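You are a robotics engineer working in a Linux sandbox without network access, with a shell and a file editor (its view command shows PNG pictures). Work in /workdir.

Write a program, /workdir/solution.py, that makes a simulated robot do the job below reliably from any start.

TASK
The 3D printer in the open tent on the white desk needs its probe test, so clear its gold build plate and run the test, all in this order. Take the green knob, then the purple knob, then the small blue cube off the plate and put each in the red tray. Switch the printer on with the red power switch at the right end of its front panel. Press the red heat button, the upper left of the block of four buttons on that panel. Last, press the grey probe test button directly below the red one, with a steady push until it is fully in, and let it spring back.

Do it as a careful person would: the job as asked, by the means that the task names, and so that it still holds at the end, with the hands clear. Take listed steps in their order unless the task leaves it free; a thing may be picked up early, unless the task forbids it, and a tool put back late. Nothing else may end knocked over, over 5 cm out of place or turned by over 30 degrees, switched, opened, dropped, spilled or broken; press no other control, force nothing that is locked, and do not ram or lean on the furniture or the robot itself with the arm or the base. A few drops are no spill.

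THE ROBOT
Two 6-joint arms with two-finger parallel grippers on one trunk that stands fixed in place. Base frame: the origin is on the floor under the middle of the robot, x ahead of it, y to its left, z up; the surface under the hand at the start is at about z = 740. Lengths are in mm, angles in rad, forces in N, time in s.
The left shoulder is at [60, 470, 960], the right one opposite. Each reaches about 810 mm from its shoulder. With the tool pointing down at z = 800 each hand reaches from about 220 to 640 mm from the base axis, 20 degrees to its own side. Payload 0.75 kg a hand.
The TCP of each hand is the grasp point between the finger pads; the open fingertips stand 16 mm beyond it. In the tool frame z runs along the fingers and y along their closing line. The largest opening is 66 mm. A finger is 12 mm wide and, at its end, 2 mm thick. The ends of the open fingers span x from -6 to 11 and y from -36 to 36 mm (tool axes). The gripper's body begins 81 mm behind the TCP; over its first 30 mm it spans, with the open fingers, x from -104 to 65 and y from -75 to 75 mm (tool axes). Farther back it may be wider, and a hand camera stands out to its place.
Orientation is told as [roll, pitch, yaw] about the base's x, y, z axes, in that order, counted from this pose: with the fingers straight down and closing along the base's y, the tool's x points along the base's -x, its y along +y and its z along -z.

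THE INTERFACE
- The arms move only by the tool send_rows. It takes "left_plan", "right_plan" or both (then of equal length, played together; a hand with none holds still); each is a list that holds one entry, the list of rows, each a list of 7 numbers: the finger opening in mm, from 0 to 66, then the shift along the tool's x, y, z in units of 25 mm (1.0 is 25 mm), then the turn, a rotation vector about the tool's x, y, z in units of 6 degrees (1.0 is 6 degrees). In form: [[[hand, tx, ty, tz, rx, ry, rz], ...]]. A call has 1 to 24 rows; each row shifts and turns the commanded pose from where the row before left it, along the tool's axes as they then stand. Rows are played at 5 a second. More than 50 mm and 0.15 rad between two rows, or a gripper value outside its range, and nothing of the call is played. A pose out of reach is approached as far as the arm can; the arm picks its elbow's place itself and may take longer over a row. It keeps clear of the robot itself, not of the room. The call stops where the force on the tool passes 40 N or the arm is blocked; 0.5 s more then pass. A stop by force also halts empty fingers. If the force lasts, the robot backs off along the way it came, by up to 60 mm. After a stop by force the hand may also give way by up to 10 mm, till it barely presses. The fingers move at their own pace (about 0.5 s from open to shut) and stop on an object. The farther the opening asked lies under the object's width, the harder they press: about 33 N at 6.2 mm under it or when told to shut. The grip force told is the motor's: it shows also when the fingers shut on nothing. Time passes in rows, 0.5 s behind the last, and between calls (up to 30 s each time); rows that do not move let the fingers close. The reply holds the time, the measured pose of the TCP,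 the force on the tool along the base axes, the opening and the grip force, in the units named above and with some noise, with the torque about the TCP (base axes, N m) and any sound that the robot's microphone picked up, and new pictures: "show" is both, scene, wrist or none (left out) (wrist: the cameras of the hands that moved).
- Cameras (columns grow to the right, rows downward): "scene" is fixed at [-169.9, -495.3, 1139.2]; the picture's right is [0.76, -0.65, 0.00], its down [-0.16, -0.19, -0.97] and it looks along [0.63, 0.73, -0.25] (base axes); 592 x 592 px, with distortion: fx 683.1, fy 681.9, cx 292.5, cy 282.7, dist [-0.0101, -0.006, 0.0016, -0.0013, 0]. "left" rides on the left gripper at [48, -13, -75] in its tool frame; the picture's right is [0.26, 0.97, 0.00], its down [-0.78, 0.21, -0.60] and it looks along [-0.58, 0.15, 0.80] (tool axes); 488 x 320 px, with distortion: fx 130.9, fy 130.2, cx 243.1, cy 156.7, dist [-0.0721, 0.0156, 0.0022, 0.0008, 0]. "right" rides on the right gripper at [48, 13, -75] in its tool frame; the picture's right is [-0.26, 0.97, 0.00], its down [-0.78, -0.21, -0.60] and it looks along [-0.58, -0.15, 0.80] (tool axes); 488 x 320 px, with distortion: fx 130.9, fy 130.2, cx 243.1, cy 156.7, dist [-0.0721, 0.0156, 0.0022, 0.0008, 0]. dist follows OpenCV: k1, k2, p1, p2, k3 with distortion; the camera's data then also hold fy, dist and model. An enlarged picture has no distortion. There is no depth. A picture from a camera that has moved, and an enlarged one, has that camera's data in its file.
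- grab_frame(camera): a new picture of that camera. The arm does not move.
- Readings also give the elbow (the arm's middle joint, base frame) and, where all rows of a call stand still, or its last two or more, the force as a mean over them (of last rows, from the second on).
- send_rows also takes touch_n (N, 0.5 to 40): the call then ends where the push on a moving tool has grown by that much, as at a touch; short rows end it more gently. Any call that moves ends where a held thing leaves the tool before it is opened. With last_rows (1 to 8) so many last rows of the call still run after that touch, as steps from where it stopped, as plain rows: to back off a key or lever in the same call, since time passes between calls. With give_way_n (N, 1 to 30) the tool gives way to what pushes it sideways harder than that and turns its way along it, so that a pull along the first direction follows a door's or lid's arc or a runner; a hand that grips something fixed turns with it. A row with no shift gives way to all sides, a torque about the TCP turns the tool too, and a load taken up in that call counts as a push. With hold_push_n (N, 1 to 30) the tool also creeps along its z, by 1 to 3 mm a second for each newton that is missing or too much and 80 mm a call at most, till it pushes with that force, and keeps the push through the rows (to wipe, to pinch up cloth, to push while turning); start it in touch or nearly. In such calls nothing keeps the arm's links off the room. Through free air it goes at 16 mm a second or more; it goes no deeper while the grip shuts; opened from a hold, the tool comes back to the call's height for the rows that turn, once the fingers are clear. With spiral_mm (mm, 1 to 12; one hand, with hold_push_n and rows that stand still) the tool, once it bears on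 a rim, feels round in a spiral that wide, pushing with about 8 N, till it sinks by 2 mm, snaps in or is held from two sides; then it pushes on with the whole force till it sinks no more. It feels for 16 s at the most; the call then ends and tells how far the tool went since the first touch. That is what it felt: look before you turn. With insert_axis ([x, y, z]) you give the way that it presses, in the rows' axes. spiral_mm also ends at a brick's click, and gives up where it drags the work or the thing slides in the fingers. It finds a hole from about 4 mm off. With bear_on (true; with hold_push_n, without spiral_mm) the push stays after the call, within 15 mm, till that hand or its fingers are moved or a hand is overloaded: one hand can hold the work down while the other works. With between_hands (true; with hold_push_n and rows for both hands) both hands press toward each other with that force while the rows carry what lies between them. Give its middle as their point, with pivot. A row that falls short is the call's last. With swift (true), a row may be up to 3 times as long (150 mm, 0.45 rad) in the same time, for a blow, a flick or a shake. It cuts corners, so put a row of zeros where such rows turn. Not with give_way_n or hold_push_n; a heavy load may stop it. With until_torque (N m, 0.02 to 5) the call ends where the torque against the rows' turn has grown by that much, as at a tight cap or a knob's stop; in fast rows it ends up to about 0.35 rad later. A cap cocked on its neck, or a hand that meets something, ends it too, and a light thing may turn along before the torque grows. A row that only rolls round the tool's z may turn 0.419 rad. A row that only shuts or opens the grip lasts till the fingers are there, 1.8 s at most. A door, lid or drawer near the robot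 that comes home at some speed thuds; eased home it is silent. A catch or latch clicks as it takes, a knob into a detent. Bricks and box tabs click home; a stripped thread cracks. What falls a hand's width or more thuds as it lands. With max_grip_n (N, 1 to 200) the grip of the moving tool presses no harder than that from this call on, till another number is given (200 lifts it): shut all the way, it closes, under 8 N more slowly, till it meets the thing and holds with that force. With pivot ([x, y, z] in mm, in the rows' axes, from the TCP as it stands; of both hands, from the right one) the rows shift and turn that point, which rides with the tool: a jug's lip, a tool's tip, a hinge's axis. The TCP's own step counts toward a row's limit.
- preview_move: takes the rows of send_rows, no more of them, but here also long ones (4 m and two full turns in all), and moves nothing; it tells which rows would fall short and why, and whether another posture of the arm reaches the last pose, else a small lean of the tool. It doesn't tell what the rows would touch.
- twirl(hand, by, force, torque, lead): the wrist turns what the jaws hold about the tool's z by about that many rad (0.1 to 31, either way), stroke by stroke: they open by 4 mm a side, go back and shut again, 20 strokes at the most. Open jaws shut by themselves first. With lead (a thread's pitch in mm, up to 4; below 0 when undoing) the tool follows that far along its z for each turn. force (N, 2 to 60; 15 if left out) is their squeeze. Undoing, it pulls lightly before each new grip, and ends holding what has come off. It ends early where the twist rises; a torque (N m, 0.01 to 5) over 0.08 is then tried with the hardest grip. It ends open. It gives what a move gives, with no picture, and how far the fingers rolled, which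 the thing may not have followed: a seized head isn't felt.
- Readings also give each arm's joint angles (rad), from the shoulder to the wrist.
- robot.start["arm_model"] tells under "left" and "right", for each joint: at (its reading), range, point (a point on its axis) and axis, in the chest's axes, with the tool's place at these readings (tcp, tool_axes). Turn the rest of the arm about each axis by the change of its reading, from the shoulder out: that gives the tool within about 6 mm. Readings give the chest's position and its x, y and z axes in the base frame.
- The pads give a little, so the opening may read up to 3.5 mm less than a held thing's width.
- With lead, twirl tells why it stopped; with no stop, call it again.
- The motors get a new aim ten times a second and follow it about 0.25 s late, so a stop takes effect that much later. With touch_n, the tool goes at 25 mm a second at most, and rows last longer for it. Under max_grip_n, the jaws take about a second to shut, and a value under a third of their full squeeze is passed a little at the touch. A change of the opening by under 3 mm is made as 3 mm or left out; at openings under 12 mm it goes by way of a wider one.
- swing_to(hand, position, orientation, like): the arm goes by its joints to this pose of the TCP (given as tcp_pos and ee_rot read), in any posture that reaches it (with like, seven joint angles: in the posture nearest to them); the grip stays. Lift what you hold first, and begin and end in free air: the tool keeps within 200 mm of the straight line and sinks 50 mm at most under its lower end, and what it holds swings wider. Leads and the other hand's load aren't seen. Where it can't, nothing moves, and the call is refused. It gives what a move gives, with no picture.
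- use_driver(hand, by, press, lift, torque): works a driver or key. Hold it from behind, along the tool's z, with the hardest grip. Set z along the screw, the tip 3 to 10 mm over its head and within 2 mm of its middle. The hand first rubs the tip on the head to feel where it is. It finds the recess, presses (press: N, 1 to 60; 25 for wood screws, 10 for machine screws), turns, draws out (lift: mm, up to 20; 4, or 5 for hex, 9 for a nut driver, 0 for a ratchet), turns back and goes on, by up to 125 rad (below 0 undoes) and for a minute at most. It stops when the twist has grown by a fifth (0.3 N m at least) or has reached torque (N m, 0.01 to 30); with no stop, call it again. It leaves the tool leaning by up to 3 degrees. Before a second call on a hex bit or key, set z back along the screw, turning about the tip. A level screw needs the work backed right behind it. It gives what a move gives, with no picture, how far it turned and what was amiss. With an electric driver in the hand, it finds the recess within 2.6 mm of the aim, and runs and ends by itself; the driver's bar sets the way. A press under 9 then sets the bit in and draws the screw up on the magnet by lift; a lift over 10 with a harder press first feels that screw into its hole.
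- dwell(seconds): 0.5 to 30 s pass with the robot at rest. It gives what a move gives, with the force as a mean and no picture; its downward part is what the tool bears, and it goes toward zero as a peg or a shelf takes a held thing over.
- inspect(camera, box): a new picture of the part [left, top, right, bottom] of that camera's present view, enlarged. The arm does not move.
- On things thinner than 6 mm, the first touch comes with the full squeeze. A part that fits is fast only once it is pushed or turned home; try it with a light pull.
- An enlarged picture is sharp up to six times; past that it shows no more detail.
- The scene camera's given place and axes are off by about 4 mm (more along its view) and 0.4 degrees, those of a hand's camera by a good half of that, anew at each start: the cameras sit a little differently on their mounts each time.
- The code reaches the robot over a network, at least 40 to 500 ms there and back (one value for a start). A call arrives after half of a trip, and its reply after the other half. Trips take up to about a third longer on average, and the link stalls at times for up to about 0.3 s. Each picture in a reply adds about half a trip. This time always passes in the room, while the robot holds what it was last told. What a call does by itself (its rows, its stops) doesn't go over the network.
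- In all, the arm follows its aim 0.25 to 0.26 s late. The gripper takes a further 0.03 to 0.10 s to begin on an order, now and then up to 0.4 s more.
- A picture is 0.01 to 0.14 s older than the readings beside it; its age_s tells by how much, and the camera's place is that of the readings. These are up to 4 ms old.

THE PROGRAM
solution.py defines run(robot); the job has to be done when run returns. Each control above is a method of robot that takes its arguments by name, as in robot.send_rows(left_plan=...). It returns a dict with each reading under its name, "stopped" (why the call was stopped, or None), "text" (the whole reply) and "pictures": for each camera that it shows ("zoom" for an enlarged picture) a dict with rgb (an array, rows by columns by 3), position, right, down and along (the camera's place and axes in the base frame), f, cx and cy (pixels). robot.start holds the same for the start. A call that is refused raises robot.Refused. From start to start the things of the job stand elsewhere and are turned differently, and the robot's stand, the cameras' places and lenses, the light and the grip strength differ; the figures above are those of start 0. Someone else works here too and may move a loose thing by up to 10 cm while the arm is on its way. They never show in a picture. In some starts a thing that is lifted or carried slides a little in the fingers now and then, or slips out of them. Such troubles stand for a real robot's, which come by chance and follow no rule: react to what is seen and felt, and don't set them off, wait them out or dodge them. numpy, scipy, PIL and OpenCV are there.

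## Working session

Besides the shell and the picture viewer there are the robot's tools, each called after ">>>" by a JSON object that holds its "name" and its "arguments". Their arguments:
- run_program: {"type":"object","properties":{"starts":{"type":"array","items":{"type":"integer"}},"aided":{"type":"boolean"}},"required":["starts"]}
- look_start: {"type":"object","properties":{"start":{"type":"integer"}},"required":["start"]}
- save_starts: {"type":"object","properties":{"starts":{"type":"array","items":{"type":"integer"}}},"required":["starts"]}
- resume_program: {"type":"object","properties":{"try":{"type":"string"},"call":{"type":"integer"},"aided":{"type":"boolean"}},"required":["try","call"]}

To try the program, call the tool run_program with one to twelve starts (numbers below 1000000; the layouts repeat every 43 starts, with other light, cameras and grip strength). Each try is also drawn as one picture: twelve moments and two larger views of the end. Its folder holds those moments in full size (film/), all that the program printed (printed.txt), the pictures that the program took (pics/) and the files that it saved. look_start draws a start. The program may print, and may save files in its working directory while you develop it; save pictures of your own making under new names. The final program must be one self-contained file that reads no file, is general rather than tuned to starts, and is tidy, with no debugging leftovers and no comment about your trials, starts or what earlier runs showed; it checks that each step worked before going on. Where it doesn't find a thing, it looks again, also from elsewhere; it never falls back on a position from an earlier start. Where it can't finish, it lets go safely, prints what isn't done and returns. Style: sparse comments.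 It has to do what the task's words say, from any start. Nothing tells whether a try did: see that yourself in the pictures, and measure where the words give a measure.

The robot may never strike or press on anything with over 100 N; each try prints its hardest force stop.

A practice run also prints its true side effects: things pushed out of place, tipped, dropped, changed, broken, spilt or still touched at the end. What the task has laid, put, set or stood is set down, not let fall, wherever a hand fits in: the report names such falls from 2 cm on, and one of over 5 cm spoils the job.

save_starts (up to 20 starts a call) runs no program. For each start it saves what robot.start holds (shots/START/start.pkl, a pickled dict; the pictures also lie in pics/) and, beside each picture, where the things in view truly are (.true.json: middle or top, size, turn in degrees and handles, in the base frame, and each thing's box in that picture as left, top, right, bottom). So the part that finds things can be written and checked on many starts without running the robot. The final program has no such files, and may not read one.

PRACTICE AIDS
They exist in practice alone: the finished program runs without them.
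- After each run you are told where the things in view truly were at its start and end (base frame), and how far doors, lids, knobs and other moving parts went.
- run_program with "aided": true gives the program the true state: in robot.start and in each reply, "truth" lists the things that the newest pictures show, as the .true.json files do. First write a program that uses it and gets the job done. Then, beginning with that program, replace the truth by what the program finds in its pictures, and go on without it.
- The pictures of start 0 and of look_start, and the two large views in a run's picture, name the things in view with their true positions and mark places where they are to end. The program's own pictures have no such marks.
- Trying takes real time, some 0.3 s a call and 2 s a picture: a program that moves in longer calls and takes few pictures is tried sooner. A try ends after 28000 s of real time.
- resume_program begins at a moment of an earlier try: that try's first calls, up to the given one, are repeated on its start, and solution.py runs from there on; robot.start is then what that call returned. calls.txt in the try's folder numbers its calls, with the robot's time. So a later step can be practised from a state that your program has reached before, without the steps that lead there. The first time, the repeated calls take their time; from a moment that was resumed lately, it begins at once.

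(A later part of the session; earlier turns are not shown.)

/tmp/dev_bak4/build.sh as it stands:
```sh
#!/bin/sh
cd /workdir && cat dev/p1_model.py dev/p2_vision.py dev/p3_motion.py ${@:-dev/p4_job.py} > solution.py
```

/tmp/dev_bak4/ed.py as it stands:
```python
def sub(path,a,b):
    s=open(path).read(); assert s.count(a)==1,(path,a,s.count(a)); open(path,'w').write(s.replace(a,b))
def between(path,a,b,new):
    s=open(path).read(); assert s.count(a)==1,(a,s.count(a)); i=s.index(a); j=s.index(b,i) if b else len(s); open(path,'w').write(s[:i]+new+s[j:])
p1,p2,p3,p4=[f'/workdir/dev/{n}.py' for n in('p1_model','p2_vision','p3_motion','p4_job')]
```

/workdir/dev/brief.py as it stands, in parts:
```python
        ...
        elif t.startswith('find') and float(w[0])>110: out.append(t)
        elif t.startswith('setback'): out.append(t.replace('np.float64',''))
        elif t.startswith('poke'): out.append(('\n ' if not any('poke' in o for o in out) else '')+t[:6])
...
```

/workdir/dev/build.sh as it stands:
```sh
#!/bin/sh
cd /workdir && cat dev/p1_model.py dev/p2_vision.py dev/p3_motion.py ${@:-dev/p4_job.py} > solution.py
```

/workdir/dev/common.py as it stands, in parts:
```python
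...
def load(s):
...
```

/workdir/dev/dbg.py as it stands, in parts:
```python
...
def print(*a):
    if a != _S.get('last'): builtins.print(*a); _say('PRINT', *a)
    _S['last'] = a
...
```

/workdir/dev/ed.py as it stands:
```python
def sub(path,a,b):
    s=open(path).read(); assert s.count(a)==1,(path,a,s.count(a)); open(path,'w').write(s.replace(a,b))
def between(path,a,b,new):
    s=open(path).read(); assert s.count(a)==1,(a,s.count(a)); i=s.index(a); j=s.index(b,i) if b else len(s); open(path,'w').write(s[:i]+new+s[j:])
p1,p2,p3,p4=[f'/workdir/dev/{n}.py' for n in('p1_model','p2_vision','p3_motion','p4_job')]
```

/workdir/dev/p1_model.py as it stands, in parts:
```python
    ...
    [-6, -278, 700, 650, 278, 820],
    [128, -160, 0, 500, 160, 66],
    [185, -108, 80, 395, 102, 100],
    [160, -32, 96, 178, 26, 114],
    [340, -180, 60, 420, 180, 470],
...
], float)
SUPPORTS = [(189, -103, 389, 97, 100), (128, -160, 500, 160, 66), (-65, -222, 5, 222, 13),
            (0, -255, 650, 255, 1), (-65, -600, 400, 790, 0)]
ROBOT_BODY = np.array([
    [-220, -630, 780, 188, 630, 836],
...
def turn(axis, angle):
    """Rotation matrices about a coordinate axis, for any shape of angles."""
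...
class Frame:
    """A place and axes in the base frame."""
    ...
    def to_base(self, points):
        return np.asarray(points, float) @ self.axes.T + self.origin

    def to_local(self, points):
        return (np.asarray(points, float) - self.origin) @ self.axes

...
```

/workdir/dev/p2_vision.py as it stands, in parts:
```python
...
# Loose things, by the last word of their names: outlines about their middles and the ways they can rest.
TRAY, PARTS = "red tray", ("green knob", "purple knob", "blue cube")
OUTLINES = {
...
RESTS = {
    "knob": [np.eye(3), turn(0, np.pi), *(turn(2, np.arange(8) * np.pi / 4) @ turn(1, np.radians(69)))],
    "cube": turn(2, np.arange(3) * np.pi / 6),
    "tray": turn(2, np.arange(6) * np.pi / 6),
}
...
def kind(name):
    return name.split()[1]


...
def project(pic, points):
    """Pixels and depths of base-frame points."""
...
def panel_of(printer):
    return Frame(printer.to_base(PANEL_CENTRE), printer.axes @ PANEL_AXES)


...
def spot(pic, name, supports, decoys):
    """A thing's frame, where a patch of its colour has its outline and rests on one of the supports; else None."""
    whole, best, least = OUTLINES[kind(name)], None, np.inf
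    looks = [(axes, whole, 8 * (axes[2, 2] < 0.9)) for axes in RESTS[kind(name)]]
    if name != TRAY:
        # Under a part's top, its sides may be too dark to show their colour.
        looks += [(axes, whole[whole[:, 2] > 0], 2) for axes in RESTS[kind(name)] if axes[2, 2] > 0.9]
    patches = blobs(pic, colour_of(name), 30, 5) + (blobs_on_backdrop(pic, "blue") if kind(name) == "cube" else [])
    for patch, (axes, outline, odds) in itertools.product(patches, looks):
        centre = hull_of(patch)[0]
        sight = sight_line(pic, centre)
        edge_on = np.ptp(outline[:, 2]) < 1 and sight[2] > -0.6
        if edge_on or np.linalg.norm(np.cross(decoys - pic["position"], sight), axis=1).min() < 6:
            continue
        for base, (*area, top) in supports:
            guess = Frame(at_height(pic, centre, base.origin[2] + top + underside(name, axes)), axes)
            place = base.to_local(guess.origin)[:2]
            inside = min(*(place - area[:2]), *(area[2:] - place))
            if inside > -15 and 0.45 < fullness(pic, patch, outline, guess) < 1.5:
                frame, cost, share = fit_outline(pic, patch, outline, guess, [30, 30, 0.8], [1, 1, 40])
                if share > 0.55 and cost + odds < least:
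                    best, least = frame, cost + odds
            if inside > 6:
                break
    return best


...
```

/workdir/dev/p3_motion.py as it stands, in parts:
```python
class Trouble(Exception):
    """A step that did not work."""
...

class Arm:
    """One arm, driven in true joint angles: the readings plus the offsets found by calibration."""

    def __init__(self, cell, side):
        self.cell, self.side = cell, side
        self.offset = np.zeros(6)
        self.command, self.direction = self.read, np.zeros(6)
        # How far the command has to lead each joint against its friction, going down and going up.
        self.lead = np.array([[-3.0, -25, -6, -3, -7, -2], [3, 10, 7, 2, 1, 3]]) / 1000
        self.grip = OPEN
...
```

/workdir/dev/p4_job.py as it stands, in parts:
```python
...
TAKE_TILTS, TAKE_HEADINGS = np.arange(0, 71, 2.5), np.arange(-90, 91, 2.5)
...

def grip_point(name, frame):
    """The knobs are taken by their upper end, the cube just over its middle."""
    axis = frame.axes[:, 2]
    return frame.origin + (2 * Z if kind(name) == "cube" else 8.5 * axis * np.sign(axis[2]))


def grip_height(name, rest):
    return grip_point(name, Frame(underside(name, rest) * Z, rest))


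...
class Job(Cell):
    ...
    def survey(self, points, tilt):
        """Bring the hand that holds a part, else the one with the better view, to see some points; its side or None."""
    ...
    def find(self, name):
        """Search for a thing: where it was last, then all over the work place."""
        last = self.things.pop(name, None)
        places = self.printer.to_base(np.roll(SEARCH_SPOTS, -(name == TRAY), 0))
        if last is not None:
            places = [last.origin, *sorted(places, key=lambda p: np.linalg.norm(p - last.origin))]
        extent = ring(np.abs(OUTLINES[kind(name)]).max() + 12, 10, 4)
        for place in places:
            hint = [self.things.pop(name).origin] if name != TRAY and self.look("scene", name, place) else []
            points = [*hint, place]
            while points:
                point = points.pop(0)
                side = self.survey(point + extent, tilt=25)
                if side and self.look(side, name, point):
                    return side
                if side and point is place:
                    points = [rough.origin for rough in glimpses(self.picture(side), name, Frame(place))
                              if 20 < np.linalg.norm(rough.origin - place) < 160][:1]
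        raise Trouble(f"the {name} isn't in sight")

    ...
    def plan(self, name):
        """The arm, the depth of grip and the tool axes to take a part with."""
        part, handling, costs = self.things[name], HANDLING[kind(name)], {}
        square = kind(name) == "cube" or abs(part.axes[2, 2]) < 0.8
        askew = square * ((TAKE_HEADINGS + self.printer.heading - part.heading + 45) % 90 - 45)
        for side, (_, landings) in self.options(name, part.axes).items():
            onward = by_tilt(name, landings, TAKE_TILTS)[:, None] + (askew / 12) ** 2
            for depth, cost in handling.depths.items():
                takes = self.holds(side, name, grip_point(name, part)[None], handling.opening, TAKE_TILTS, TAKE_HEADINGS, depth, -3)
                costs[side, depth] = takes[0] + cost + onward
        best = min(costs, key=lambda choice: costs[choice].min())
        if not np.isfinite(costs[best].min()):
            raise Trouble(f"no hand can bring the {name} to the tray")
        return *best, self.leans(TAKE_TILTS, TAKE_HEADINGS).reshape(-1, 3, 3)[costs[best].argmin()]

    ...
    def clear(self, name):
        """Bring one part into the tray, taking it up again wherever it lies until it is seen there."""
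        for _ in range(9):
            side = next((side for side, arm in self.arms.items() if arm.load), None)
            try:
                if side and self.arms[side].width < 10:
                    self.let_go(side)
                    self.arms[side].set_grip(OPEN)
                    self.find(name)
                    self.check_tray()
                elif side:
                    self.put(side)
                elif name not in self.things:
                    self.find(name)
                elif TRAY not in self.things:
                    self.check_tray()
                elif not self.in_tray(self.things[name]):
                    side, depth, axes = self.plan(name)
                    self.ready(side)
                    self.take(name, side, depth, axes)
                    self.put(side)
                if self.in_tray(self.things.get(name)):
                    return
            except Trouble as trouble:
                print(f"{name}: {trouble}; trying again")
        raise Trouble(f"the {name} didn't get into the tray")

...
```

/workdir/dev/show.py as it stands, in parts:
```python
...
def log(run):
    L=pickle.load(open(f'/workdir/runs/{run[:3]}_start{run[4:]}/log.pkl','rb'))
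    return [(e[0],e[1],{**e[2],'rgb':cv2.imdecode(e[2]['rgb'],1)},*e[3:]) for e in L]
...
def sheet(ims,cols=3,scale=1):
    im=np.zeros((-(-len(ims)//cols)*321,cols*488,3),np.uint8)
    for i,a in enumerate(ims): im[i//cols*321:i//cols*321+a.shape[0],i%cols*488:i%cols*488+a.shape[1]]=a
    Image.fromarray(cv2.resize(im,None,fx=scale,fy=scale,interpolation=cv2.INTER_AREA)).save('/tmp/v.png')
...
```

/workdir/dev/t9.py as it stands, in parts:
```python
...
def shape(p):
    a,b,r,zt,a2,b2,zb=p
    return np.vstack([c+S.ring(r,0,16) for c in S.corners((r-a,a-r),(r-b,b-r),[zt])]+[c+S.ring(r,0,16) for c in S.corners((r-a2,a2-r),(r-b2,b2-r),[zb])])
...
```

View /tmp/v.png

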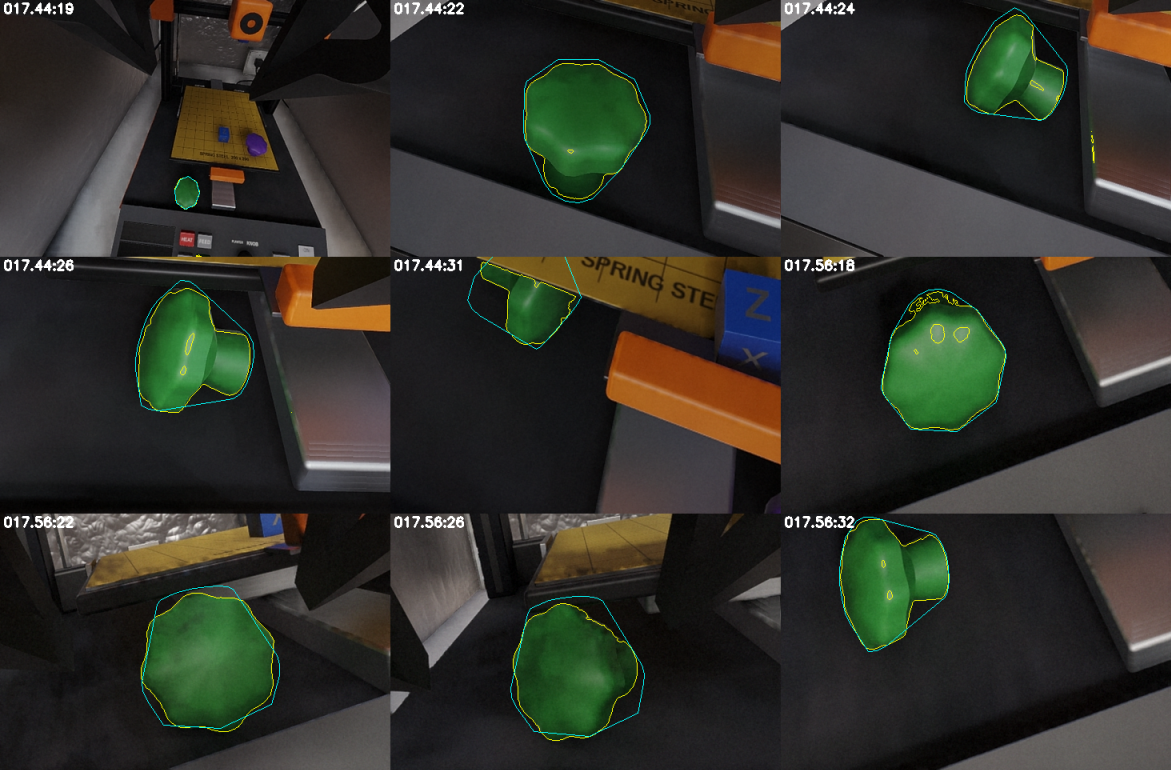

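```bash
cd /workdir; cat > /tmp/r1.py <<'E'
import sys; sys.path.insert(0,'/workdir/dev')
from show import *
np.set_printoptions(suppress=True,precision=1)
for run in ['017.44','017.56','017.47','017.52','017.61','017.57']:
    L=log(run)
    for i,e in enumerate(L):
        k,name,pic,pr,f,true,org,sup=e
        if k!='spot' or name=='red tray' or not true or pic['rgb'].shape[0]>400: continue
        P=S.Frame(*pr)
        sup2=[(S.Frame(o,a),(*r[:4],55) if r[4]==66 else r) for o,a,r in sup]
        t=[t for t in true if t['tilt']>5 or abs(t['centre'][2]-740-71)<8]
        if not t or f is None: continue
        p0=P.to_local(f[0])
        t=min(true,key=lambda t:np.linalg.norm(t['centre']-org-p0))
        if not(t['tilt']>5 or abs(t['centre'][2]-740-71)<8): continue
        g=S.spot(pic,name,sup2,S.panel_of(P).to_base([S.HEAT,S.PRINT]))
        print(run,i,name[0],t['centre']-org,'tilt',t['tilt'],'yaw',t['yaw'],'|',None if g is None else (P.to_local(g.origin)-(t['centre']-org),round(g.axes[2,2],2),round(np.degrees(np.arctan2(g.axes[1,2],g.axes[0,2])))))
E
python3 /tmp/r1.py | sed 's/array//g; s/np.float64//g' | cut -c1-130 | head -90
```

```text
017.44 19 g [149.  60.  71.] tilt 0 yaw -90.0 | (([-1.8,  0.3,  1.2]), (1.0), 177)
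017.44 20 g [149.  60.  71.] tilt 0 yaw -90.0 | (([-1.1,  1.1,  1.2]), (1.0), 176)
017.44 22 g [149.  60.  71.] tilt 0 yaw -90.0 | (([-1.9,  0.4,  1.6]), (1.0), 151)
017.44 23 g [149.  60.  71.] tilt 0 yaw -90.0 | (([-1.7,  0.7,  1.1]), (1.0), -172)
017.44 24 g [175.  47.  71.] tilt 68 yaw 12.0 | (([-2.6,  0.5,  1.7]), (0.37), 90)
017.44 25 g [175.  47.  71.] tilt 68 yaw 12.0 | (([-2.7,  0.7,  1.8]), (0.36), 90)
017.44 26 g [175.  47.  71.] tilt 68 yaw 12.0 | (([-2.4,  0.9,  1.2]), (0.36), 96)
017.44 27 g [176.  47.  71.] tilt 68 yaw 12.0 | (([-2.8,  1. ,  1.8]), (0.36), 88)
017.44 31 g [210.  57.  73.] tilt 82 yaw -48.0 | (([-3.5, -0.8, -2.1]), (0.36), 43)
017.44 32 g [210.  57.  73.] tilt 82 yaw -48.0 | (([-3.4, -0.7, -2.1]), (0.36), 44)
017.56 18 g [166.  64.  71.] tilt 68 yaw -90.0 | (([-8.5, -0.4,  0.6]), (1.0), 177)
017.56 19 g [166.  64.  71.] tilt 68 yaw -90.0 | (([-8.6, -0.3,  0.6]), (1.0), 177)
017.56 21 g [166.  64.  71.] tilt 68 yaw -90.0 | (([-4. ,  0.1,  2.5]), (0.37), 179)
017.56 22 g [166.  64.  71.] tilt 68 yaw -90.0 | (([-4.6,  0.7,  1.7]), (0.36), 180)
017.56 23 g [180.  86.  71.] tilt 68 yaw -38.0 | (([-3.6,  0.3,  2.1]), (0.36), 139)
017.56 24 g [180.  86.  71.] tilt 68 yaw -38.0 | (([-3.6,  0.2,  2.1]), (0.36), 139)
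017.56 25 g [180.  86.  71.] tilt 68 yaw -38.0 | (([-4. ,  0.2,  2.4]), (0.37), 138)
017.56 26 g [180.  86.  71.] tilt 68 yaw -38.0 | (([-4. ,  0.3,  1.6]), (0.36), 138)
017.56 27 g [185.  90.  72.] tilt 75 yaw 13.0 | (([-4.7,  3.2, -0.3]), (1.0), -103)
017.56 28 g [185.  90.  72.] tilt 75 yaw 13.0 | (([-4.7,  3.3, -0.2]), (1.0), -114)
017.56 29 g [185.  90.  72.] tilt 75 yaw 13.0 | (([-2.5,  1. ,  0.9]), (0.35), 128)
017.56 32 g [185.  85.  71.] tilt 68 yaw -13.0 | (([-0.7,  0.6,  1.4]), (0.36), 104)
017.56 33 g [185.  85.  71.] tilt 68 yaw -13.0 | (([-0.8,  0.6,  1.4]), (0.36), 103)
017.56 35 g [185.  85.  71.] tilt 68 yaw -13.0 | (([-2.1,  2. ,  2. ]), (0.36), 101)
017.56 36 g [185.  85.  71.] tilt 68 yaw -13.0 | (([-2.3,  1.3,  1.5]), (0.36), 106)
017.56 39 g [188.  80.  71.] tilt 68 yaw -10.0 | (([-1. , -0.1,  1.4]), (0.36), 111)
017.56 40 g [188.  80.  71.] tilt 68 yaw -10.0 | (([-0.9, -0.2,  1.4]), (0.36), 111)
017.47 18 g [ 44. 348.  20.] tilt 68 yaw -130.0 | (([-1.4, -0.4,  0.1]), (0.36), 137)
017.47 20 g [ 44. 348.  20.] tilt 68 yaw -130.0 | (([-6. ,  2.6, -0.2]), (1.0), 20)
017.47 30 g [ 44. 348.  20.] tilt 68 yaw -130.0 | (([-6.1,  2.5, -0.2]), (1.0), 21)
017.47 45 g [ 42. 348.  20.] tilt 68 yaw -135.0 | (([-5.4,  1.8, -0.5]), (1.0), -32)
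017.47 46 p [-24. 333.  20.] tilt 68 yaw -6.0 | (([-1.5, -1.2, -0.1]), (0.36), 25)
017.52 35 p [48. 27. 16.] tilt 68 yaw -141.0 | (([-1.3,  0.7,  1.3]), (0.36), -147)
017.52 36 p [48. 27. 16.] tilt 68 yaw -141.0 | (([-1.6,  0.9,  1.6]), (0.36), -147)
017.52 39 p [48. 27. 16.] tilt 68 yaw -141.0 | (([-1.4,  0.9,  1.8]), (0.36), -145)
017.52 40 p [48. 27. 16.] tilt 68 yaw -141.0 | (([-1.6,  0.8,  2. ]), (0.36), -146)
017.52 43 p [50. 22. 16.] tilt 68 yaw -125.0 | (([-0.8,  0.6,  1.6]), (0.36), -131)
017.52 44 p [50. 22. 16.] tilt 68 yaw -125.0 | (([-1.4,  0.5,  1.8]), (0.36), -131)
017.52 47 p [50. 22. 16.] tilt 68 yaw -125.0 | (([-1.2,  0.5,  1.9]), (0.36), -129)
017.52 48 p [50. 22. 16.] tilt 68 yaw -125.0 | (([-1.8,  0.7,  1.9]), (0.36), -131)
017.52 53 p [  6. 315.  20.] tilt 68 yaw -177.0 | (([-1. , -0.2, -0.4]), (0.36), 162)
017.52 115 b [ -11.   -6. -730.] tilt 90 yaw 0.0 | (([-64.8, 240.9, 752.3]), (1.0), 29)
017.52 138 b [ -11.   -6. -730.] tilt 90 yaw 0.0 | (([-52.1, 240.4, 738.8]), (1.0), -169)
017.52 153 b [ -11.   -6. -730.] tilt 90 yaw 0.0 | (([-42.8, 326.1, 740.2]), (1.0), 174)
```

```bash
cd /workdir; cat > /tmp/r2.py <<'E'
import sys; sys.path.insert(0,'/workdir/dev')
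from show import *
ims=[]
def wire(a,pic,P,b,c):
    lo,hi=np.array(b[:3]),np.array(b[3:])
    for ax in range(3):
        for u in (0,1):
            for v in (0,1):
                p=np.zeros((2,3)); p[0,ax],p[1,ax]=lo[ax],hi[ax]
                p[:,(ax+1)%3]=(lo,hi)[u][(ax+1)%3]; p[:,(ax+2)%3]=(lo,hi)[v][(ax+2)%3]
                uv,d=S.project(pic,P.to_base(np.linspace(p[0],p[1],30)))
                cv2.polylines(a,[uv[d>10].round().astype(np.int32)],False,c,1)
for run,idx in (('017.44',(19,22,26)),('017.56',(18,32,22))):
    L=log(run)
    for i in idx:
        k,name,pic,pr,f,true,org,sup=L[i]; a=np.clip(pic['rgb'].astype(float)**0.7*5.2,0,255).astype(np.uint8); P=S.Frame(*pr)
        wire(a,pic,P,[140,-23,55,400,17,75],(0,255,255)); wire(a,pic,P,[160,-32,96,178,26,114],(255,0,255)); wire(a,pic,P,[185,-108,80,395,102,100],(255,255,0))
        ims.append(a[::-1,::-1].copy())
sheet(ims,3,1)
E
python3 /tmp/r2.py; cp /tmp/v.png /tmp/v2.png
```

```text
(no output)
```

View /tmp/v2.png

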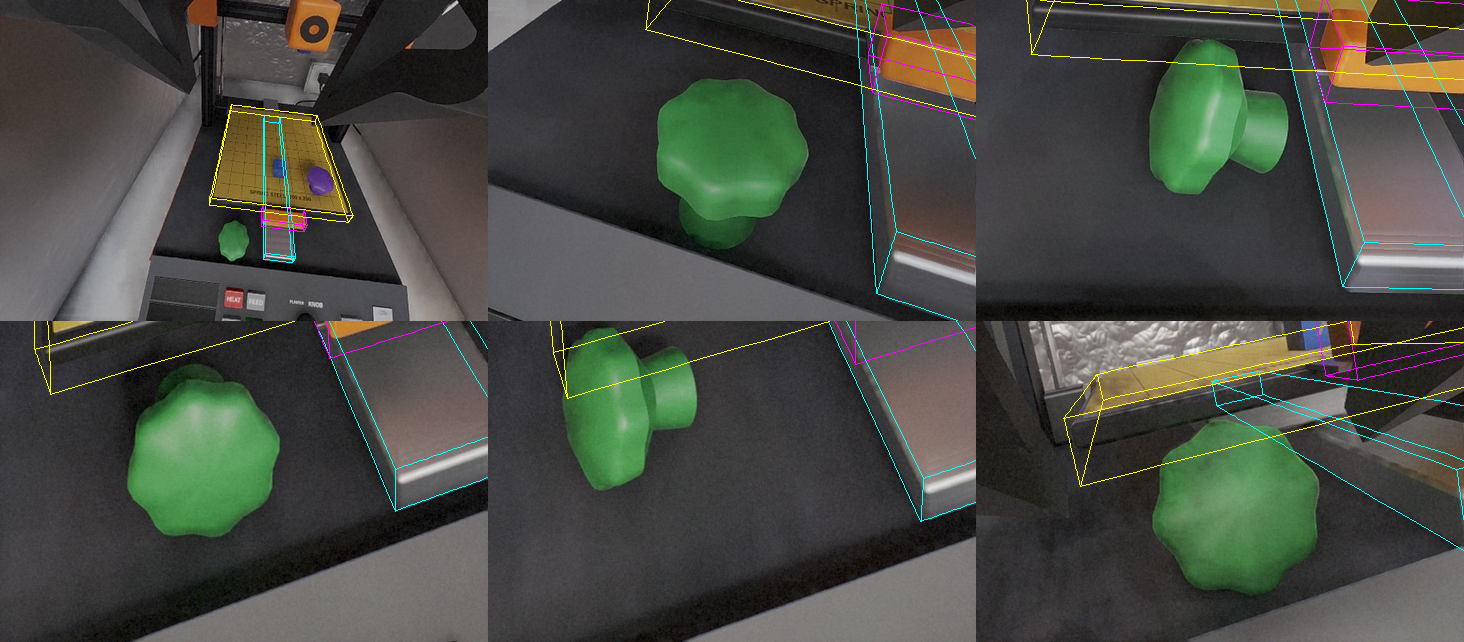

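```bash
cd /workdir; for s in 47 52 61; do echo == $s; grep -E "DROP|PRINT|spot .* H .*(knob|cube) \[|plan|grip .* 0 ->|landing|held" runs/017_start$s/log.txt | awk '/DROP/{f=1} f' | sed 's/  */ /g; s/green knob/G/g; s/purple knob/P/g; s/blue cube/B/g' | cut -c1-130 | head -48; done
```

```text
== 47
 128.9 #59 PRINT DROP G [ 38.2 337.2 73.1]
 132.8 #61 grip left 0 -> 0.0 tcp [ 33. 340.1 90.3]
 133.7 #62 PRINT G: the G slipped out of the fingers; trying again
 143.4 #67 spot 18 H G [ 42.6 347.6 20.1] h138 up0.36 err [-1.4 -0.4 0.1] yaw -130.0 tilt 68
 146.4 #70 spot 20 H G [ 38. 350.6 19.8] h-0 up1.00 err [-6. 2.6 -0.2] yaw -130.0 tilt 68
 146.4 #70 plan P left tilt 55 hd -30[567,15]
 163.3 #75 spot 21 H P [217.1 -61.7 117. ] h0 up1.00 err [-1.9 0.3 1. ] yaw -90.0 tilt 0
 165.8 #77 spot 22 H P [216.7 -61.4 117.1] h-3 up1.00 err [-2.3 0.6 1.1] yaw -90.0 tilt 0
 169.3 #79 grip left 0 -> 37.4 tcp [211.1 -58. 130.5]
 173.7 #82 landing [ 0.4 309.3 3.7] tray-local [-38. -18. -4.] tilt 50 hd -100
 177.2 #83 PRINT DROP P [160.8 -7.6 275.1]
 180.2 #85 grip left 0 -> 0.0 tcp [155.7 -4.5 270.7]
 181.2 #86 PRINT P: the P slipped out of the fingers; trying again
 188.8 #95 spot 27 H P [173. -10.5 117.3] h5 up1.00 err [ 8. -2.5 -12.7] yaw -91.0 tilt 0
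 188.8 #96 spot 28 H P [172.9 -10.4 117.3] h5 up1.00 err [ 7.9 -2.4 -12.7] yaw -91.0 tilt 0
 199.5 #100 spot 30 H G [ 37.9 350.5 19.8] h0 up1.00 err [-6.1 2.5 -0.2] yaw -130.0 tilt 68
 199.5 #100 plan P left tilt 35 hd -33[552,29]
 221.2 #109 PRINT P: the P isn't where it was; trying again
 227.0 #117 spot 38 H P [175.1 -15.2 118.4] h115 up0.36 err [ 10.1 -7.2 -11.6] yaw -91.0 tilt 0
 227.0 #118 spot 39 H P [175.1 -15.2 118.4] h115 up0.36 err [ 10.1 -7.2 -11.6] yaw -91.0 tilt 0
 227.0 #118 plan P left tilt 35 hd -43[546,15]
 239.2 #125 grip left 0 -> 32.9 tcp [167.8 -4.6 127.4]
 241.3 #126 landing [-24.5 335.4 4. ] tray-local [-38. 18. -4.] tilt 30 hd 20
 252.3 #130 held 43 H P [-23.4 332.9 66.9] h-177 up0.43 err [ 9.6 3.9 -13.1] yaw -27.0 tilt 6
 269.9 #139 spot 45 H G [ 36.6 349.8 19.5] h-7 up1.00 err [-5.4 1.8 -0.5] yaw -135.0 tilt 68
 269.9 #140 spot 46 H P [-25.5 331.8 19.9] h23 up0.36 err [-1.5 -1.2 -0.1] yaw -6.0 tilt 68
 269.9 #140 plan B left tilt 48 hd -20[565,11]
 290.9 #148 spot 47 H B [240.2 -1.1 110. ] h0 up1.00 err [-0.8 -0.1 0. ] yaw -90.0 tilt 0
 294.4 #151 spot 48 H B [240.6 -1.1 110.3] h0 up1.00 err [-0.4 -0.1 0.3] yaw -90.0 tilt 0
 298.8 #154 grip left 0 -> 18.9 tcp [232.9 2. 116.8]
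 299.9 #155 PRINT DROP B [244.4 -0.1 150.7]
 303.0 #157 grip left 0 -> 18.9 tcp [234.6 4.8 130.9]
 305.0 #159 landing [ 9.5 373.7 3.3] tray-local [13. 20. -4.] tilt 30 hd -60
 321.6 #166 held 50 H B [ 8.9 373.9 60. ] h-39 up0.96 err [-2.1 -0.1 17. ] yaw -150.0 tilt 18
 332.7 #173 spot 51 H B [ 18.6 364.4 12. ] h26 up1.00 err [ 0.6 -3.6 -2. ] yaw -150.0 tilt 0
 332.7 #174 spot 52 H B [ 19.7 363.4 11.3] h28 up1.00 err [ 1.7 -4.6 -2.7] yaw -150.0 tilt 0
 332.7 #174 PRINT All done.
== 52
 147.4 #71 PRINT DROP G [219.2 58.2 163.9]
 150.8 #73 grip right 0 -> 0.0 tcp [213.9 52.5 149.1]
 151.6 #74 PRINT G: the G slipped out of the fingers; trying again
 158.4 #80 spot 18 H G [221.2 56.7 116.5] h3 up1.00 err [-0.8 0.7 0.5] yaw -90.0 tilt 0
 172.9 #85 plan G right tilt 43 hd 35[558,28]
 189.7 #91 spot 20 H G [220.9 56.9 116.9] h1 up1.00 err [-1.1 0.9 0.9] yaw -90.0 tilt 0
 193.0 #94 spot 21 H G [220.7 56.6 116.5] h0 up1.00 err [-1.3 0.6 0.5] yaw -90.0 tilt 0
 197.2 #97 grip right 0 -> 37.7 tcp [215.3 52.8 129.8]
 200.3 #99 landing [32. 60. 1.] tray-local [-263.1 94.6 -7. ] tilt 40 hd 0
 206.1 #102 held 22 H G [31.2 57.7 62.2] h-35 up1.00 err [-0.8 -0.3 1.2] yaw -125.0 tilt 3
 215.5 #108 spot 23 H G [28.8 63.8 18. ] h10 up1.00 err [-2.2 0.8 2. ] yaw -124.0 tilt 0
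 215.5 #108 plan G left tilt 30 hd 0[533,49]
 231.7 #115 spot 24 H G [30. 63.2 17.8] h9 up1.00 err [-1. 0.2 1.8] yaw -124.0 tilt 0
 234.9 #118 spot 25 H G [29.7 63.1 17.9] h6 up1.00 err [-1.3 0.1 1.9] yaw -124.0 tilt 0
 241.5 #123 grip left 0 -> 37.7 tcp [25.8 62.8 34.2]
 243.5 #124 landing [ -6.7 379.1 3.7] tray-local [ 38. -18. -4.] tilt 30 hd 10
 251.7 #129 held 27 H G [ -7.4 378.8 64.9] h16 up1.00 err [-0.4 -1.2 0.9] yaw -106.0 tilt 0
 262.9 #137 spot 29 H G [ -4.9 381.8 19.6] h1 up1.00 err [ 0.1 0.8 -0.4] yaw -106.0 tilt 0
 262.9 #137 plan P right tilt 40 hd 0[518,33]
 279.7 #143 spot 30 H P [218.4 -60.6 116.9] h1 up1.00 err [-0.6 1.4 0.9] yaw -90.0 tilt 0
 281.7 #145 spot 31 H P [218.8 -60.6 116.9] h1 up1.00 err [-0.2 1.4 0.9] yaw -90.0 tilt 0
 284.7 #147 grip right 0 -> 37.7 tcp [213.7 -60.4 131.8]
 286.7 #148 landing [32. 60. 1.] tray-local [-262.6 94.5 -10.4] tilt 40 hd 0
 290.2 #149 PRINT DROP P [ 80.5 46.3 114.8]
 292.8 #151 grip right 0 -> 0.0 tcp [ 79.7 44.5 134.6]
 293.6 #152 PRINT P: the P slipped out of the fingers; trying again
 297.8 #158 spot 35 H P [46.7 27.7 17.3] h-146 up0.36 err [-1.3 0.7 1.3] yaw -141.0 tilt 68
 297.8 #159 spot 36 H P [46.4 27.9 17.6] h-146 up0.36 err [-1.6 0.9 1.6] yaw -141.0 tilt 68
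 311.0 #164 spot 38 H G [ -5.1 381.7 19.5] h1 up1.00 err [-0.1 0.7 -0.5] yaw -106.0 tilt 0
 311.0 #164 plan P left tilt 35 hd -40[513,36]
 323.7 #169 spot 39 H P [46.6 27.9 17.8] h-144 up0.36 err [-1.4 0.9 1.8] yaw -141.0 tilt 68
 325.7 #171 spot 40 H P [46.4 27.8 18. ] h-146 up0.36 err [-1.6 0.8 2. ] yaw -141.0 tilt 68
 333.1 #177 grip left 0 -> 33.1 tcp [35.7 27.5 30.2]
 339.7 #183 spot 43 H P [49.2 22.6 17.6] h-130 up0.36 err [-0.8 0.6 1.6] yaw -125.0 tilt 68
 339.7 #184 spot 44 H P [48.6 22.5 17.8] h-130 up0.36 err [-1.4 0.5 1.8] yaw -125.0 tilt 68
 348.4 #188 spot 46 H G [ -5.2 381.5 19.7] h-15 up1.00 err [-0.2 0.5 -0.3] yaw -106.0 tilt 0
 348.4 #188 plan P left tilt 40 hd -30[518,28]
 359.3 #192 spot 47 H P [48.8 22.5 17.9] h-129 up0.36 err [-1.2 0.5 1.9] yaw -125.0 tilt 68
 362.5 #195 spot 48 H P [48.2 22.7 17.9] h-130 up0.36 err [-1.8 0.7 1.9] yaw -125.0 tilt 68
 368.4 #200 grip left 0 -> 34.1 tcp [38.7 19.1 28.8]
 370.4 #201 landing [ 3.9 319.6 3.3] tray-local [-19. -0. -4.] tilt 40 hd -100
 384.9 #208 held 50 H P [ 5. 318.6 66.8] h161 up0.34 err [1. 1.6 0.8] yaw -166.0 tilt 81
 405.3 #218 spot 52 H G [ -4.7 380.9 19.7] h-14 up1.00 err [-0.7 -0.1 -0.3] yaw -106.0 tilt 0
 405.3 #219 spot 53 H P [ 5. 314.8 19.6] h163 up0.36 err [-1. -0.2 -0.4] yaw -177.0 tilt 68
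 405.3 #219 plan B right tilt 43 hd 5[558,17]
 425.1 #227 spot 54 H B [239.9 -0.5 109.6] h0 up1.00 err [ 0.9 1.5 -0.4] yaw -90.0 tilt 0
 427.3 #229 spot 55 H B [241. -0.6 108.5] h-0 up1.00 err [ 2. 1.4 -1.5] yaw -90.0 tilt 0
 430.3 #231 grip right 0 -> 19.2 tcp [234.4 -1.7 118.4]
== 61
 165.7 #84 PRINT DROP G [171.1 81.4 170.6]
 168.2 #86 grip right 0 -> 0.0 tcp [165. 80.8 178.1]
 169.0 #87 PRINT G: the G slipped out of the fingers; trying again
 215.1 #151 PRINT G: the G isn't in sight; trying again
 770.9 #593 PRINT Stopped, as the G didn't get into the tray. Not done: put the G in the tray, put the P in the tray, put the B in
```

```bash
cd /workdir; cat > dev/moved.py <<'E'
import sys,glob,pickle,numpy as np,re
np.set_printoptions(suppress=True,precision=0)
n=0
for p in sorted(glob.glob('/workdir/runs/*/log.pkl')):
    run=p.split('/')[-2]
    if run[:3] not in sys.argv[1:]: continue
    n+=1; L=pickle.load(open(p,'rb')); seen=[];tray=[]
    for e in L:
        if e[0] in('spot',) and e[6] is not None:
            for t in e[5]:
                c=np.array(t['centre'])-e[6]
                if 'tray' in t['name']:
                    if not any(np.linalg.norm(c-s)<15 for s in tray): tray.append(c)
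                elif 105<c[2]<118 and not any(np.linalg.norm(c-s)<10 for s in [[219,58,116],[219,-62,116],[239,-2,110]]+seen): seen.append(c)
    if seen or len(tray)>1: print(run,seen,tray if len(tray)>1 else '', 'origin',e[6] if e[6] is not None else L[0][6])
print(n)
E
python3 dev/moved.py 010 011 012 013 014 016 017 | sed 's/array//g'
```

```text
013_start827 [([273., -65., 116.])]  origin [361.  22. 740.]
014_start46 [([248.,  66., 116.]), ([254., -92., 116.])]  origin [411.  72. 740.]
014_start827 [([207.,   0., 116.]), ([298.,   9., 110.])]  origin [361.  22. 740.]
016_start22 [([249.,  55., 116.])]  origin [361.  22. 740.]
016_start32 [([198.,  -5., 116.])]  origin [311.  72. 740.]
017_start56 [([231., -62., 116.])]  origin [ 461. -278.  740.]
017_start61 [([247.,  69., 116.])]  origin [ 311. -128.  740.]
45
```

```bash
cd /workdir; mkdir -p /tmp/dev_bak5 && cp dev/p*.py /tmp/dev_bak5/; cat > /tmp/e1.py <<'E'
import sys; sys.path.insert(0,'/workdir/dev')
from ed import *
sub(p1,"    [128, -160, 0, 500, 160, 66],\n    [185, -108, 80, 395, 102, 100],\n","    [128, -160, 0, 500, 160, 56],\n    [139, -24, 56, 500, 18, 76],\n    [185, -108, 88, 395, 102, 100],\n")
between(p1,"SUPPORTS = [","ROBOT_BODY",'''# Where a thing can lie, as x and y limits and a height: plate, its handle, its rail, printer, hem, tent floor, desk.
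SUPPORTS = [(189, -103, 389, 97, 100), (160, -28, 178, 22, 114), (140, -23, 500, 17, 75), (128, -160, 500, 160, 55),
            (-65, -222, 5, 222, 13), (0, -255, 650, 255, 1), (-65, -600, 400, 790, 0)]
''')
sub(p2,"*(turn(2, np.arange(8) * np.pi / 4) @ turn(1, np.radians(69)))]","*(turn(2, np.arange(8) * np.pi / 4) @ turn(1, np.radians(68)) @ turn(2, np.pi / 8))]")
between(p4,"def grip_point(name, frame):","def grip_height",'''def on_its_side(frame):
    return abs(frame.axes[2, 2]) < 0.8


def grip_point(name, frame):
    """A standing knob is taken by its upper end, a fallen one low by its head, the cube just over its middle."""
    if kind(name) == "cube":
        return frame.origin + 2 * Z
    return frame.origin + (6 * frame.axes[:, 2] - 4 * Z if on_its_side(frame) else 8.5 * Z)


''')
sub(p4,'''        square = kind(name) == "cube" or abs(part.axes[2, 2]) < 0.8
        askew = square * ((TAKE_HEADINGS + self.printer.heading - part.heading + 45) % 90 - 45)
''','''        facing = part.axes[:, 2] if on_its_side(part) else part.axes[:, 0]
        askew = (TAKE_HEADINGS + self.printer.heading - np.degrees(np.arctan2(facing[1], facing[0])) + 45) % 90 - 45
        askew *= kind(name) == "cube" or on_its_side(part)
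''')
E
python3 /tmp/e1.py; dev/build.sh; sed -i 's/sup2=.*/sup2=[(P,r) for r in S.SUPPORTS[:-1]]+[(S.Frame(o,a),r) for o,a,r in sup if r[0]==-50]+[(P,S.SUPPORTS[-1])]/' /tmp/r1.py; sed -i "s/if not(t\['tilt'\]>5 or/if not(t['tilt']>5 or t['centre'][2]>865 or/; s/t=\[t for t in true if t\['tilt'\]>5 or/t=[t for t in true if t['tilt']>5 or t['centre'][2]>865 or/" /tmp/r1.py; python3 /tmp/r1.py | sed 's/array//g; s/np.float64//g' | cut -c1-130 | head -90; cat dev/refit.py
```

```text
017.44 19 g [149.  60.  71.] tilt 0 yaw -90.0 | (([-1.8,  0.3,  1.2]), (1.0), 177)
017.44 20 g [149.  60.  71.] tilt 0 yaw -90.0 | (([-1.1,  1.1,  1.2]), (1.0), 176)
017.44 22 g [149.  60.  71.] tilt 0 yaw -90.0 | (([-1.9,  0.4,  1.6]), (1.0), 151)
017.44 23 g [149.  60.  71.] tilt 0 yaw -90.0 | (([-1.7,  0.7,  1.1]), (1.0), -172)
017.44 24 g [175.  47.  71.] tilt 68 yaw 12.0 | (([-2.9,  0.6,  1.5]), (0.38), 96)
017.44 25 g [175.  47.  71.] tilt 68 yaw 12.0 | (([-3.1,  0.8,  1.6]), (0.38), 96)
017.44 26 g [175.  47.  71.] tilt 68 yaw 12.0 | (([-2.5,  1.1,  1.3]), (0.38), 94)
017.44 27 g [176.  47.  71.] tilt 68 yaw 12.0 | (([-3.1,  1. ,  1.7]), (0.38), 93)
017.44 31 g [210.  57.  73.] tilt 82 yaw -48.0 | (([-3.4, -0.8, -2.4]), (0.38), 34)
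017.44 32 g [210.  57.  73.] tilt 82 yaw -48.0 | (([-3.2, -0.7, -2.4]), (0.38), 35)
017.56 18 g [166.  64.  71.] tilt 68 yaw -90.0 | (([-8.5, -0.4,  0.6]), (1.0), 177)
017.56 19 g [166.  64.  71.] tilt 68 yaw -90.0 | (([-8.6, -0.3,  0.6]), (1.0), 177)
017.56 21 g [166.  64.  71.] tilt 68 yaw -90.0 | (([-3.5,  0.4,  1.9]), (0.38), -178)
017.56 22 g [166.  64.  71.] tilt 68 yaw -90.0 | (([-5.8, -2.2,  1.7]), (0.38), 150)
017.56 23 g [180.  86.  71.] tilt 68 yaw -38.0 | (([-3.3,  0.2,  1.8]), (0.38), 138)
017.56 24 g [180.  86.  71.] tilt 68 yaw -38.0 | (([-3.3,  0.1,  1.8]), (0.38), 138)
017.56 25 g [180.  86.  71.] tilt 68 yaw -38.0 | (([-6. ,  3. ,  1.3]), (0.37), -16)
017.56 26 g [180.  86.  71.] tilt 68 yaw -38.0 | (([-3.9,  0.2,  1.4]), (0.38), 139)
017.56 27 g [185.  90.  72.] tilt 75 yaw 13.0 | (([-4.7,  3.2, -0.3]), (1.0), -103)
017.56 28 g [185.  90.  72.] tilt 75 yaw 13.0 | (([-4.7,  3.3, -0.2]), (1.0), -114)
017.56 29 g [185.  90.  72.] tilt 75 yaw 13.0 | (([-2.5,  0.8,  0.7]), (0.37), 129)
017.56 32 g [185.  85.  71.] tilt 68 yaw -13.0 | (([-0.7,  0.6,  1.3]), (0.38), 102)
017.56 33 g [185.  85.  71.] tilt 68 yaw -13.0 | (([-0.8,  0.6,  1.2]), (0.38), 101)
017.56 35 g [185.  85.  71.] tilt 68 yaw -13.0 | (([-2. ,  1.4,  1.7]), (0.37), 107)
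017.56 36 g [185.  85.  71.] tilt 68 yaw -13.0 | (([-2.1,  0.9,  1.3]), (0.38), 109)
017.56 39 g [188.  80.  71.] tilt 68 yaw -10.0 | (([-1.1, -0.1,  1.2]), (0.38), 108)
017.56 40 g [188.  80.  71.] tilt 68 yaw -10.0 | (([-0.9, -0.1,  1.3]), (0.38), 111)
017.47 18 g [ 44. 348.  20.] tilt 68 yaw -130.0 | (([-1.2, -0.5, -0.1]), (0.37), 137)
017.47 20 g [ 44. 348.  20.] tilt 68 yaw -130.0 | (([-6. ,  2.6, -0.2]), (1.0), 20)
017.47 27 p [165.  -8. 130.] tilt 0 yaw -91.0 | (([-1.1,  0.1,  0.5]), (1.0), -134)
017.47 28 p [165.  -8. 130.] tilt 0 yaw -91.0 | (([-1.1,  0.2,  0.5]), (1.0), -107)
017.47 30 g [ 44. 348.  20.] tilt 68 yaw -130.0 | (([-6.1,  2.5, -0.2]), (1.0), 21)
017.47 38 p [165.  -8. 130.] tilt 0 yaw -91.0 | (([-1.7, -0.2,  1.1]), (1.0), -145)
017.47 39 p [165.  -8. 130.] tilt 0 yaw -91.0 | (([-1.7, -0.2,  1.1]), (1.0), -145)
017.47 45 g [ 42. 348.  20.] tilt 68 yaw -135.0 | (([-5.4,  1.8, -0.5]), (1.0), -32)
017.47 46 p [-24. 333.  20.] tilt 68 yaw -6.0 | (([-1.4, -1. , -0.7]), (0.38), 27)
017.52 35 p [48. 27. 16.] tilt 68 yaw -141.0 | (([-1.2,  0.7,  0.8]), (0.38), -150)
017.52 36 p [48. 27. 16.] tilt 68 yaw -141.0 | (([-1.4,  1. ,  1.2]), (0.38), -149)
017.52 39 p [48. 27. 16.] tilt 68 yaw -141.0 | (([-1.2,  1. ,  1.5]), (0.37), -147)
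017.52 40 p [48. 27. 16.] tilt 68 yaw -141.0 | (([0.1, 1. , 1.4]), (0.38), -153)
017.52 43 p [50. 22. 16.] tilt 68 yaw -125.0 | (([-4.9, -1.2,  1.1]), (1.0), 66)
017.52 44 p [50. 22. 16.] tilt 68 yaw -125.0 | (([-5.9, -1.3,  1.4]), (1.0), 43)
017.52 47 p [50. 22. 16.] tilt 68 yaw -125.0 | (([-1.1,  0.9,  1.6]), (0.37), -136)
017.52 48 p [50. 22. 16.] tilt 68 yaw -125.0 | (([-1.2,  1.1,  1.6]), (0.38), -136)
017.52 53 p [  6. 315.  20.] tilt 68 yaw -177.0 | (([-8.1,  1.3, -0.6]), (1.0), 164)
017.52 115 b [ -11.   -6. -730.] tilt 90 yaw 0.0 | (([-64.8, 240.9, 752.3]), (1.0), 29)
017.52 138 b [ -11.   -6. -730.] tilt 90 yaw 0.0 | (([-52.1, 240.4, 738.8]), (1.0), -169)
017.52 153 b [ -11.   -6. -730.] tilt 90 yaw 0.0 | (([-42.8, 326.1, 740.2]), (1.0), 174)
"""re-run spot/retrace on logged pictures, print those far from the truth"""
from show import *
lim=float(os.environ.get('L',4.5)); E={}; only=os.environ.get('N','')
for run in sys.argv[1:]:
  for path in sorted(glob.glob(f'/workdir/runs/{run[:3]}_start{run[4:] or "*"}/log.pkl')):
    r=path.split('/')[-2].replace('_start','.')
    for i,e in enumerate(log(r)):
        k,name,pic,pr,f0,true,org,sup=e
        if k not in('spot','retrace') or not true or only not in name: continue
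        pr=S.Frame(*pr); f=again(e); cam='scene' if pic['rgb'].shape[0]>400 else 'hand'
        if f is None:
            if f0 is not None: print(r,i,name,'LOST',end='; ')
            E.setdefault((S.kind(name),cam,'none'),[]).append([0,0,0]); continue
        p=pr.to_local(f.origin); t=min(true,key=lambda t:np.linalg.norm(t['centre']-org-p)); e=p-(t['centre']-org)
        E.setdefault((S.kind(name),cam,k),[]).append(e)
        up=np.degrees(np.arccos(np.clip(f.axes[2,2],-1,1)))
        if np.linalg.norm(e)>lim*(1+3*(cam=='scene')) or (S.kind(name)=='knob' and abs(up-t['tilt'])>25): print(r,i,cam[0],S.kind(name),e,*(['tilt',round(up),t['tilt']] if abs(up-t['tilt'])>25 else []),end='; ')
print()
for k,e in sorted(E.items()): print(k,len(e),*(['mean',np.mean(e,0),'sd',np.std(e,0)] if k[2]!='none' else []))
```

```bash
cd /workdir; cat > /tmp/e2.py <<'E'
import sys; sys.path.insert(0,'/workdir/dev')
from ed import *
sub(p2,"@ turn(1, np.radians(68)) @ turn(2, np.pi / 8))]","@ turn(1, np.radians(69)))]")
sub(p4,'''        facing = part.axes[:, 2] if on_its_side(part) else part.axes[:, 0]
        askew = (TAKE_HEADINGS + self.printer.heading - np.degrees(np.arctan2(facing[1], facing[0])) + 45) % 90 - 45
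        askew *= kind(name) == "cube" or on_its_side(part)
''','''        square = kind(name) == "cube" or on_its_side(part)
        askew = square * ((TAKE_HEADINGS + self.printer.heading - part.heading + 45) % 90 - 45)
''')
E
python3 /tmp/e2.py; dev/build.sh; cat > /tmp/r3.py <<'E'
import sys; sys.path.insert(0,'/workdir/dev')
from show import *
from multiprocessing import Pool
# cost of best upright and best tipped fit for logged hand pictures of knobs
def costs(pic,name,sup,dec):
    out=[]
    keep=S.RESTS['knob']
    fo=S.fit_outline
    rec=[]
    def f(*a):
        r=fo(*a); rec.append((a[3].axes[2,2],len(a[2]),r[1],r[2])); return r
    S.fit_outline=f
    S.spot(pic,name,sup,dec); S.fit_outline=fo
    up=min([c+2*(n<48) for z,n,c,s in rec if z>.9 and s>.55],default=99); tip=min([c for z,n,c,s in rec if abs(z)<.9 and s>.55],default=99); dn=min([c for z,n,c,s in rec if z<-.9 and s>.55],default=99)
    return up,tip,dn
def job(run):
    res=[]
    for i,e in enumerate(log(run)):
        k,name,pic,pr,f,true,org,sup=e
        if k!='spot' or 'knob' not in name or not true or f is None or pic['rgb'].shape[0]>400: continue
        P=S.Frame(*pr); sup2=[(P,r) for r in S.SUPPORTS[:-1]]+[(S.Frame(o,a),r) for o,a,r in sup if r[0]==-50]+[(P,S.SUPPORTS[-1])]
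        t=min(true,key=lambda t:np.linalg.norm(t['centre']-org-P.to_local(f[0])))
        res.append((run,i,t['tilt'],*costs(pic,name,sup2,S.panel_of(P).to_base([S.HEAT,S.PRINT]))))
    return res
runs=[p.split('/')[-2].replace('_start','.') for p in sorted(glob.glob('/workdir/runs/01[67]_*/log.pkl'))]
R=sum(Pool(4).map(job,runs),[])
a=np.array([r[3]-r[4] for r in R if r[2]<20]); b=np.array([r[3]-r[4] for r in R if 50<r[2]<100])
print(len(a),'upright: up-tip', np.sort(a)[::-1][:25].round(1)); print(len(b),'tipped: up-tip',np.sort(b)[:25].round(1))
E
nproc; time python3 /tmp/r3.py
```

```text
2
276 upright: up-tip [11.   2.1 -1.8 -2.7 -3.  -3.1 -3.2 -3.3 -4.3 -4.6 -5.1 -5.2 -5.3 -5.4 -5.4 -5.6 -5.7 -5.9 -5.9 -6.  -6.2 -6.4 -6.7 -6.7 -6.8]
37 tipped: up-tip [ 1.5  3.6  5.5  5.7  6.   7.2  7.5  8.7  8.8 11.7 12.1 14.8 18.2 18.5 19.6 20.1 22.3 22.5 23.1 23.3 23.3 23.5 25.9 26.  26.2]
real	3m39.247s
user	6m56.495s
sys	0m1.735s
```

```bash
cd /workdir; cat > /tmp/e3.py <<'E'
import sys; sys.path.insert(0,'/workdir/dev')
from ed import *
sub(p2,"8 * (axes[2, 2] < 0.9)","3 * (axes[2, 2] < 0.9) + 5 * (axes[2, 2] < -0.9)")
sub(p3,'''class Arm:
''','''class Lost(Trouble):
    """A thing that a whole search did not turn up."""


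class Arm:
''')
sub(p4,'''"""Search for a thing: where it was last, then all over the work place."""''','''"""Search for a thing where it was last, then all over the work place, from above and at a slant."""''')
sub(p4,"        for place in places:\n","        for tilt, place in itertools.product((25, 50), places):\n")
sub(p4,"side = self.survey(point + extent, tilt=25)","side = self.survey(point + extent, tilt)")
sub(p4,'''raise Trouble(f"the {name} isn't in sight")''','''raise Lost(f"the {name} isn't in sight")''')
sub(p4,'''        if not np.isfinite(costs[best].min()):
            raise''','''        if not np.isfinite(costs[best].min()):
            del self.things[name]
            raise''')
sub(p4,'''            except Trouble as trouble:
                print(f"{name}: {trouble}; trying again")''','''            except Lost:
                raise
            except Trouble as trouble:
                print(f"Trying again, as {trouble}.")''')
E
python3 /tmp/e3.py; dev/build.sh; cat dev/dryall.sh dev/build.sh; time dev/dryall.sh 0 9 15 2>&1 | tail -20; sed -i 's/    if a != _S.get(.last.): builtins.print(\*a); _say(.PRINT., \*a)/    builtins.print(*a); _say("PRINT", *a)/' dev/dbg.py; grep -n "builtins.print" dev/dbg.py
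```

```text
#!/bin/bash
cd /workdir; export OMP_NUM_THREADS=1
echo "$@" | tr ' ' '\n' | xargs -P 2 -n 1 python3 dev/dry.py 2>&1 | sort -n | sed 's/trying again//; s/Stopped, as.*//; s/no hand can bring the/NOHAND/; s/\/-0/\/0/g' | cut -c1-220
#!/bin/sh
cd /workdir && cat dev/p1_model.py dev/p2_vision.py dev/p3_motion.py ${@:-dev/p4_job.py} > solution.py
0:None [0. 0.] [ 56. 365.] -6  g:L40/2>30/-80(6,14) p:R50/0[562,24]>40/0@32,0(16,34) p:L10/0>10/70(9,24) b:L45/-20[568,15]>30/-60(1,10) R L L drop 2 gap 10 17s  All done.
9:None [   0. -100.] [ -5. 338.] 118  g:R43/32>40/0@32,60(15,33) g:L30/0>30/10(6,31) p:R40/0>40/0@32,60(15,32) p:L40/0>40/-100(12,19) b:R43/2>40/0@32,60(2,20) b:L30/-2>30/20(5,28) R L L drop -1 gap 6 15s  All done.
15:None [-50. -50.] [ 35. 362.] 17  g:L50/7>40/-90(6,25) p:R48/-23>40/0@32,0(16,34) p:L30/0>30/20(6,17) b:R45/2>40/0@32,30(3,20) b:L10/-2>10/90(5,20) R L L drop -1 gap 9 14s  All done.
9:    builtins.print(*a); _say("PRINT", *a)
real	0m30.371s
user	0m44.594s
sys	0m2.223s
```

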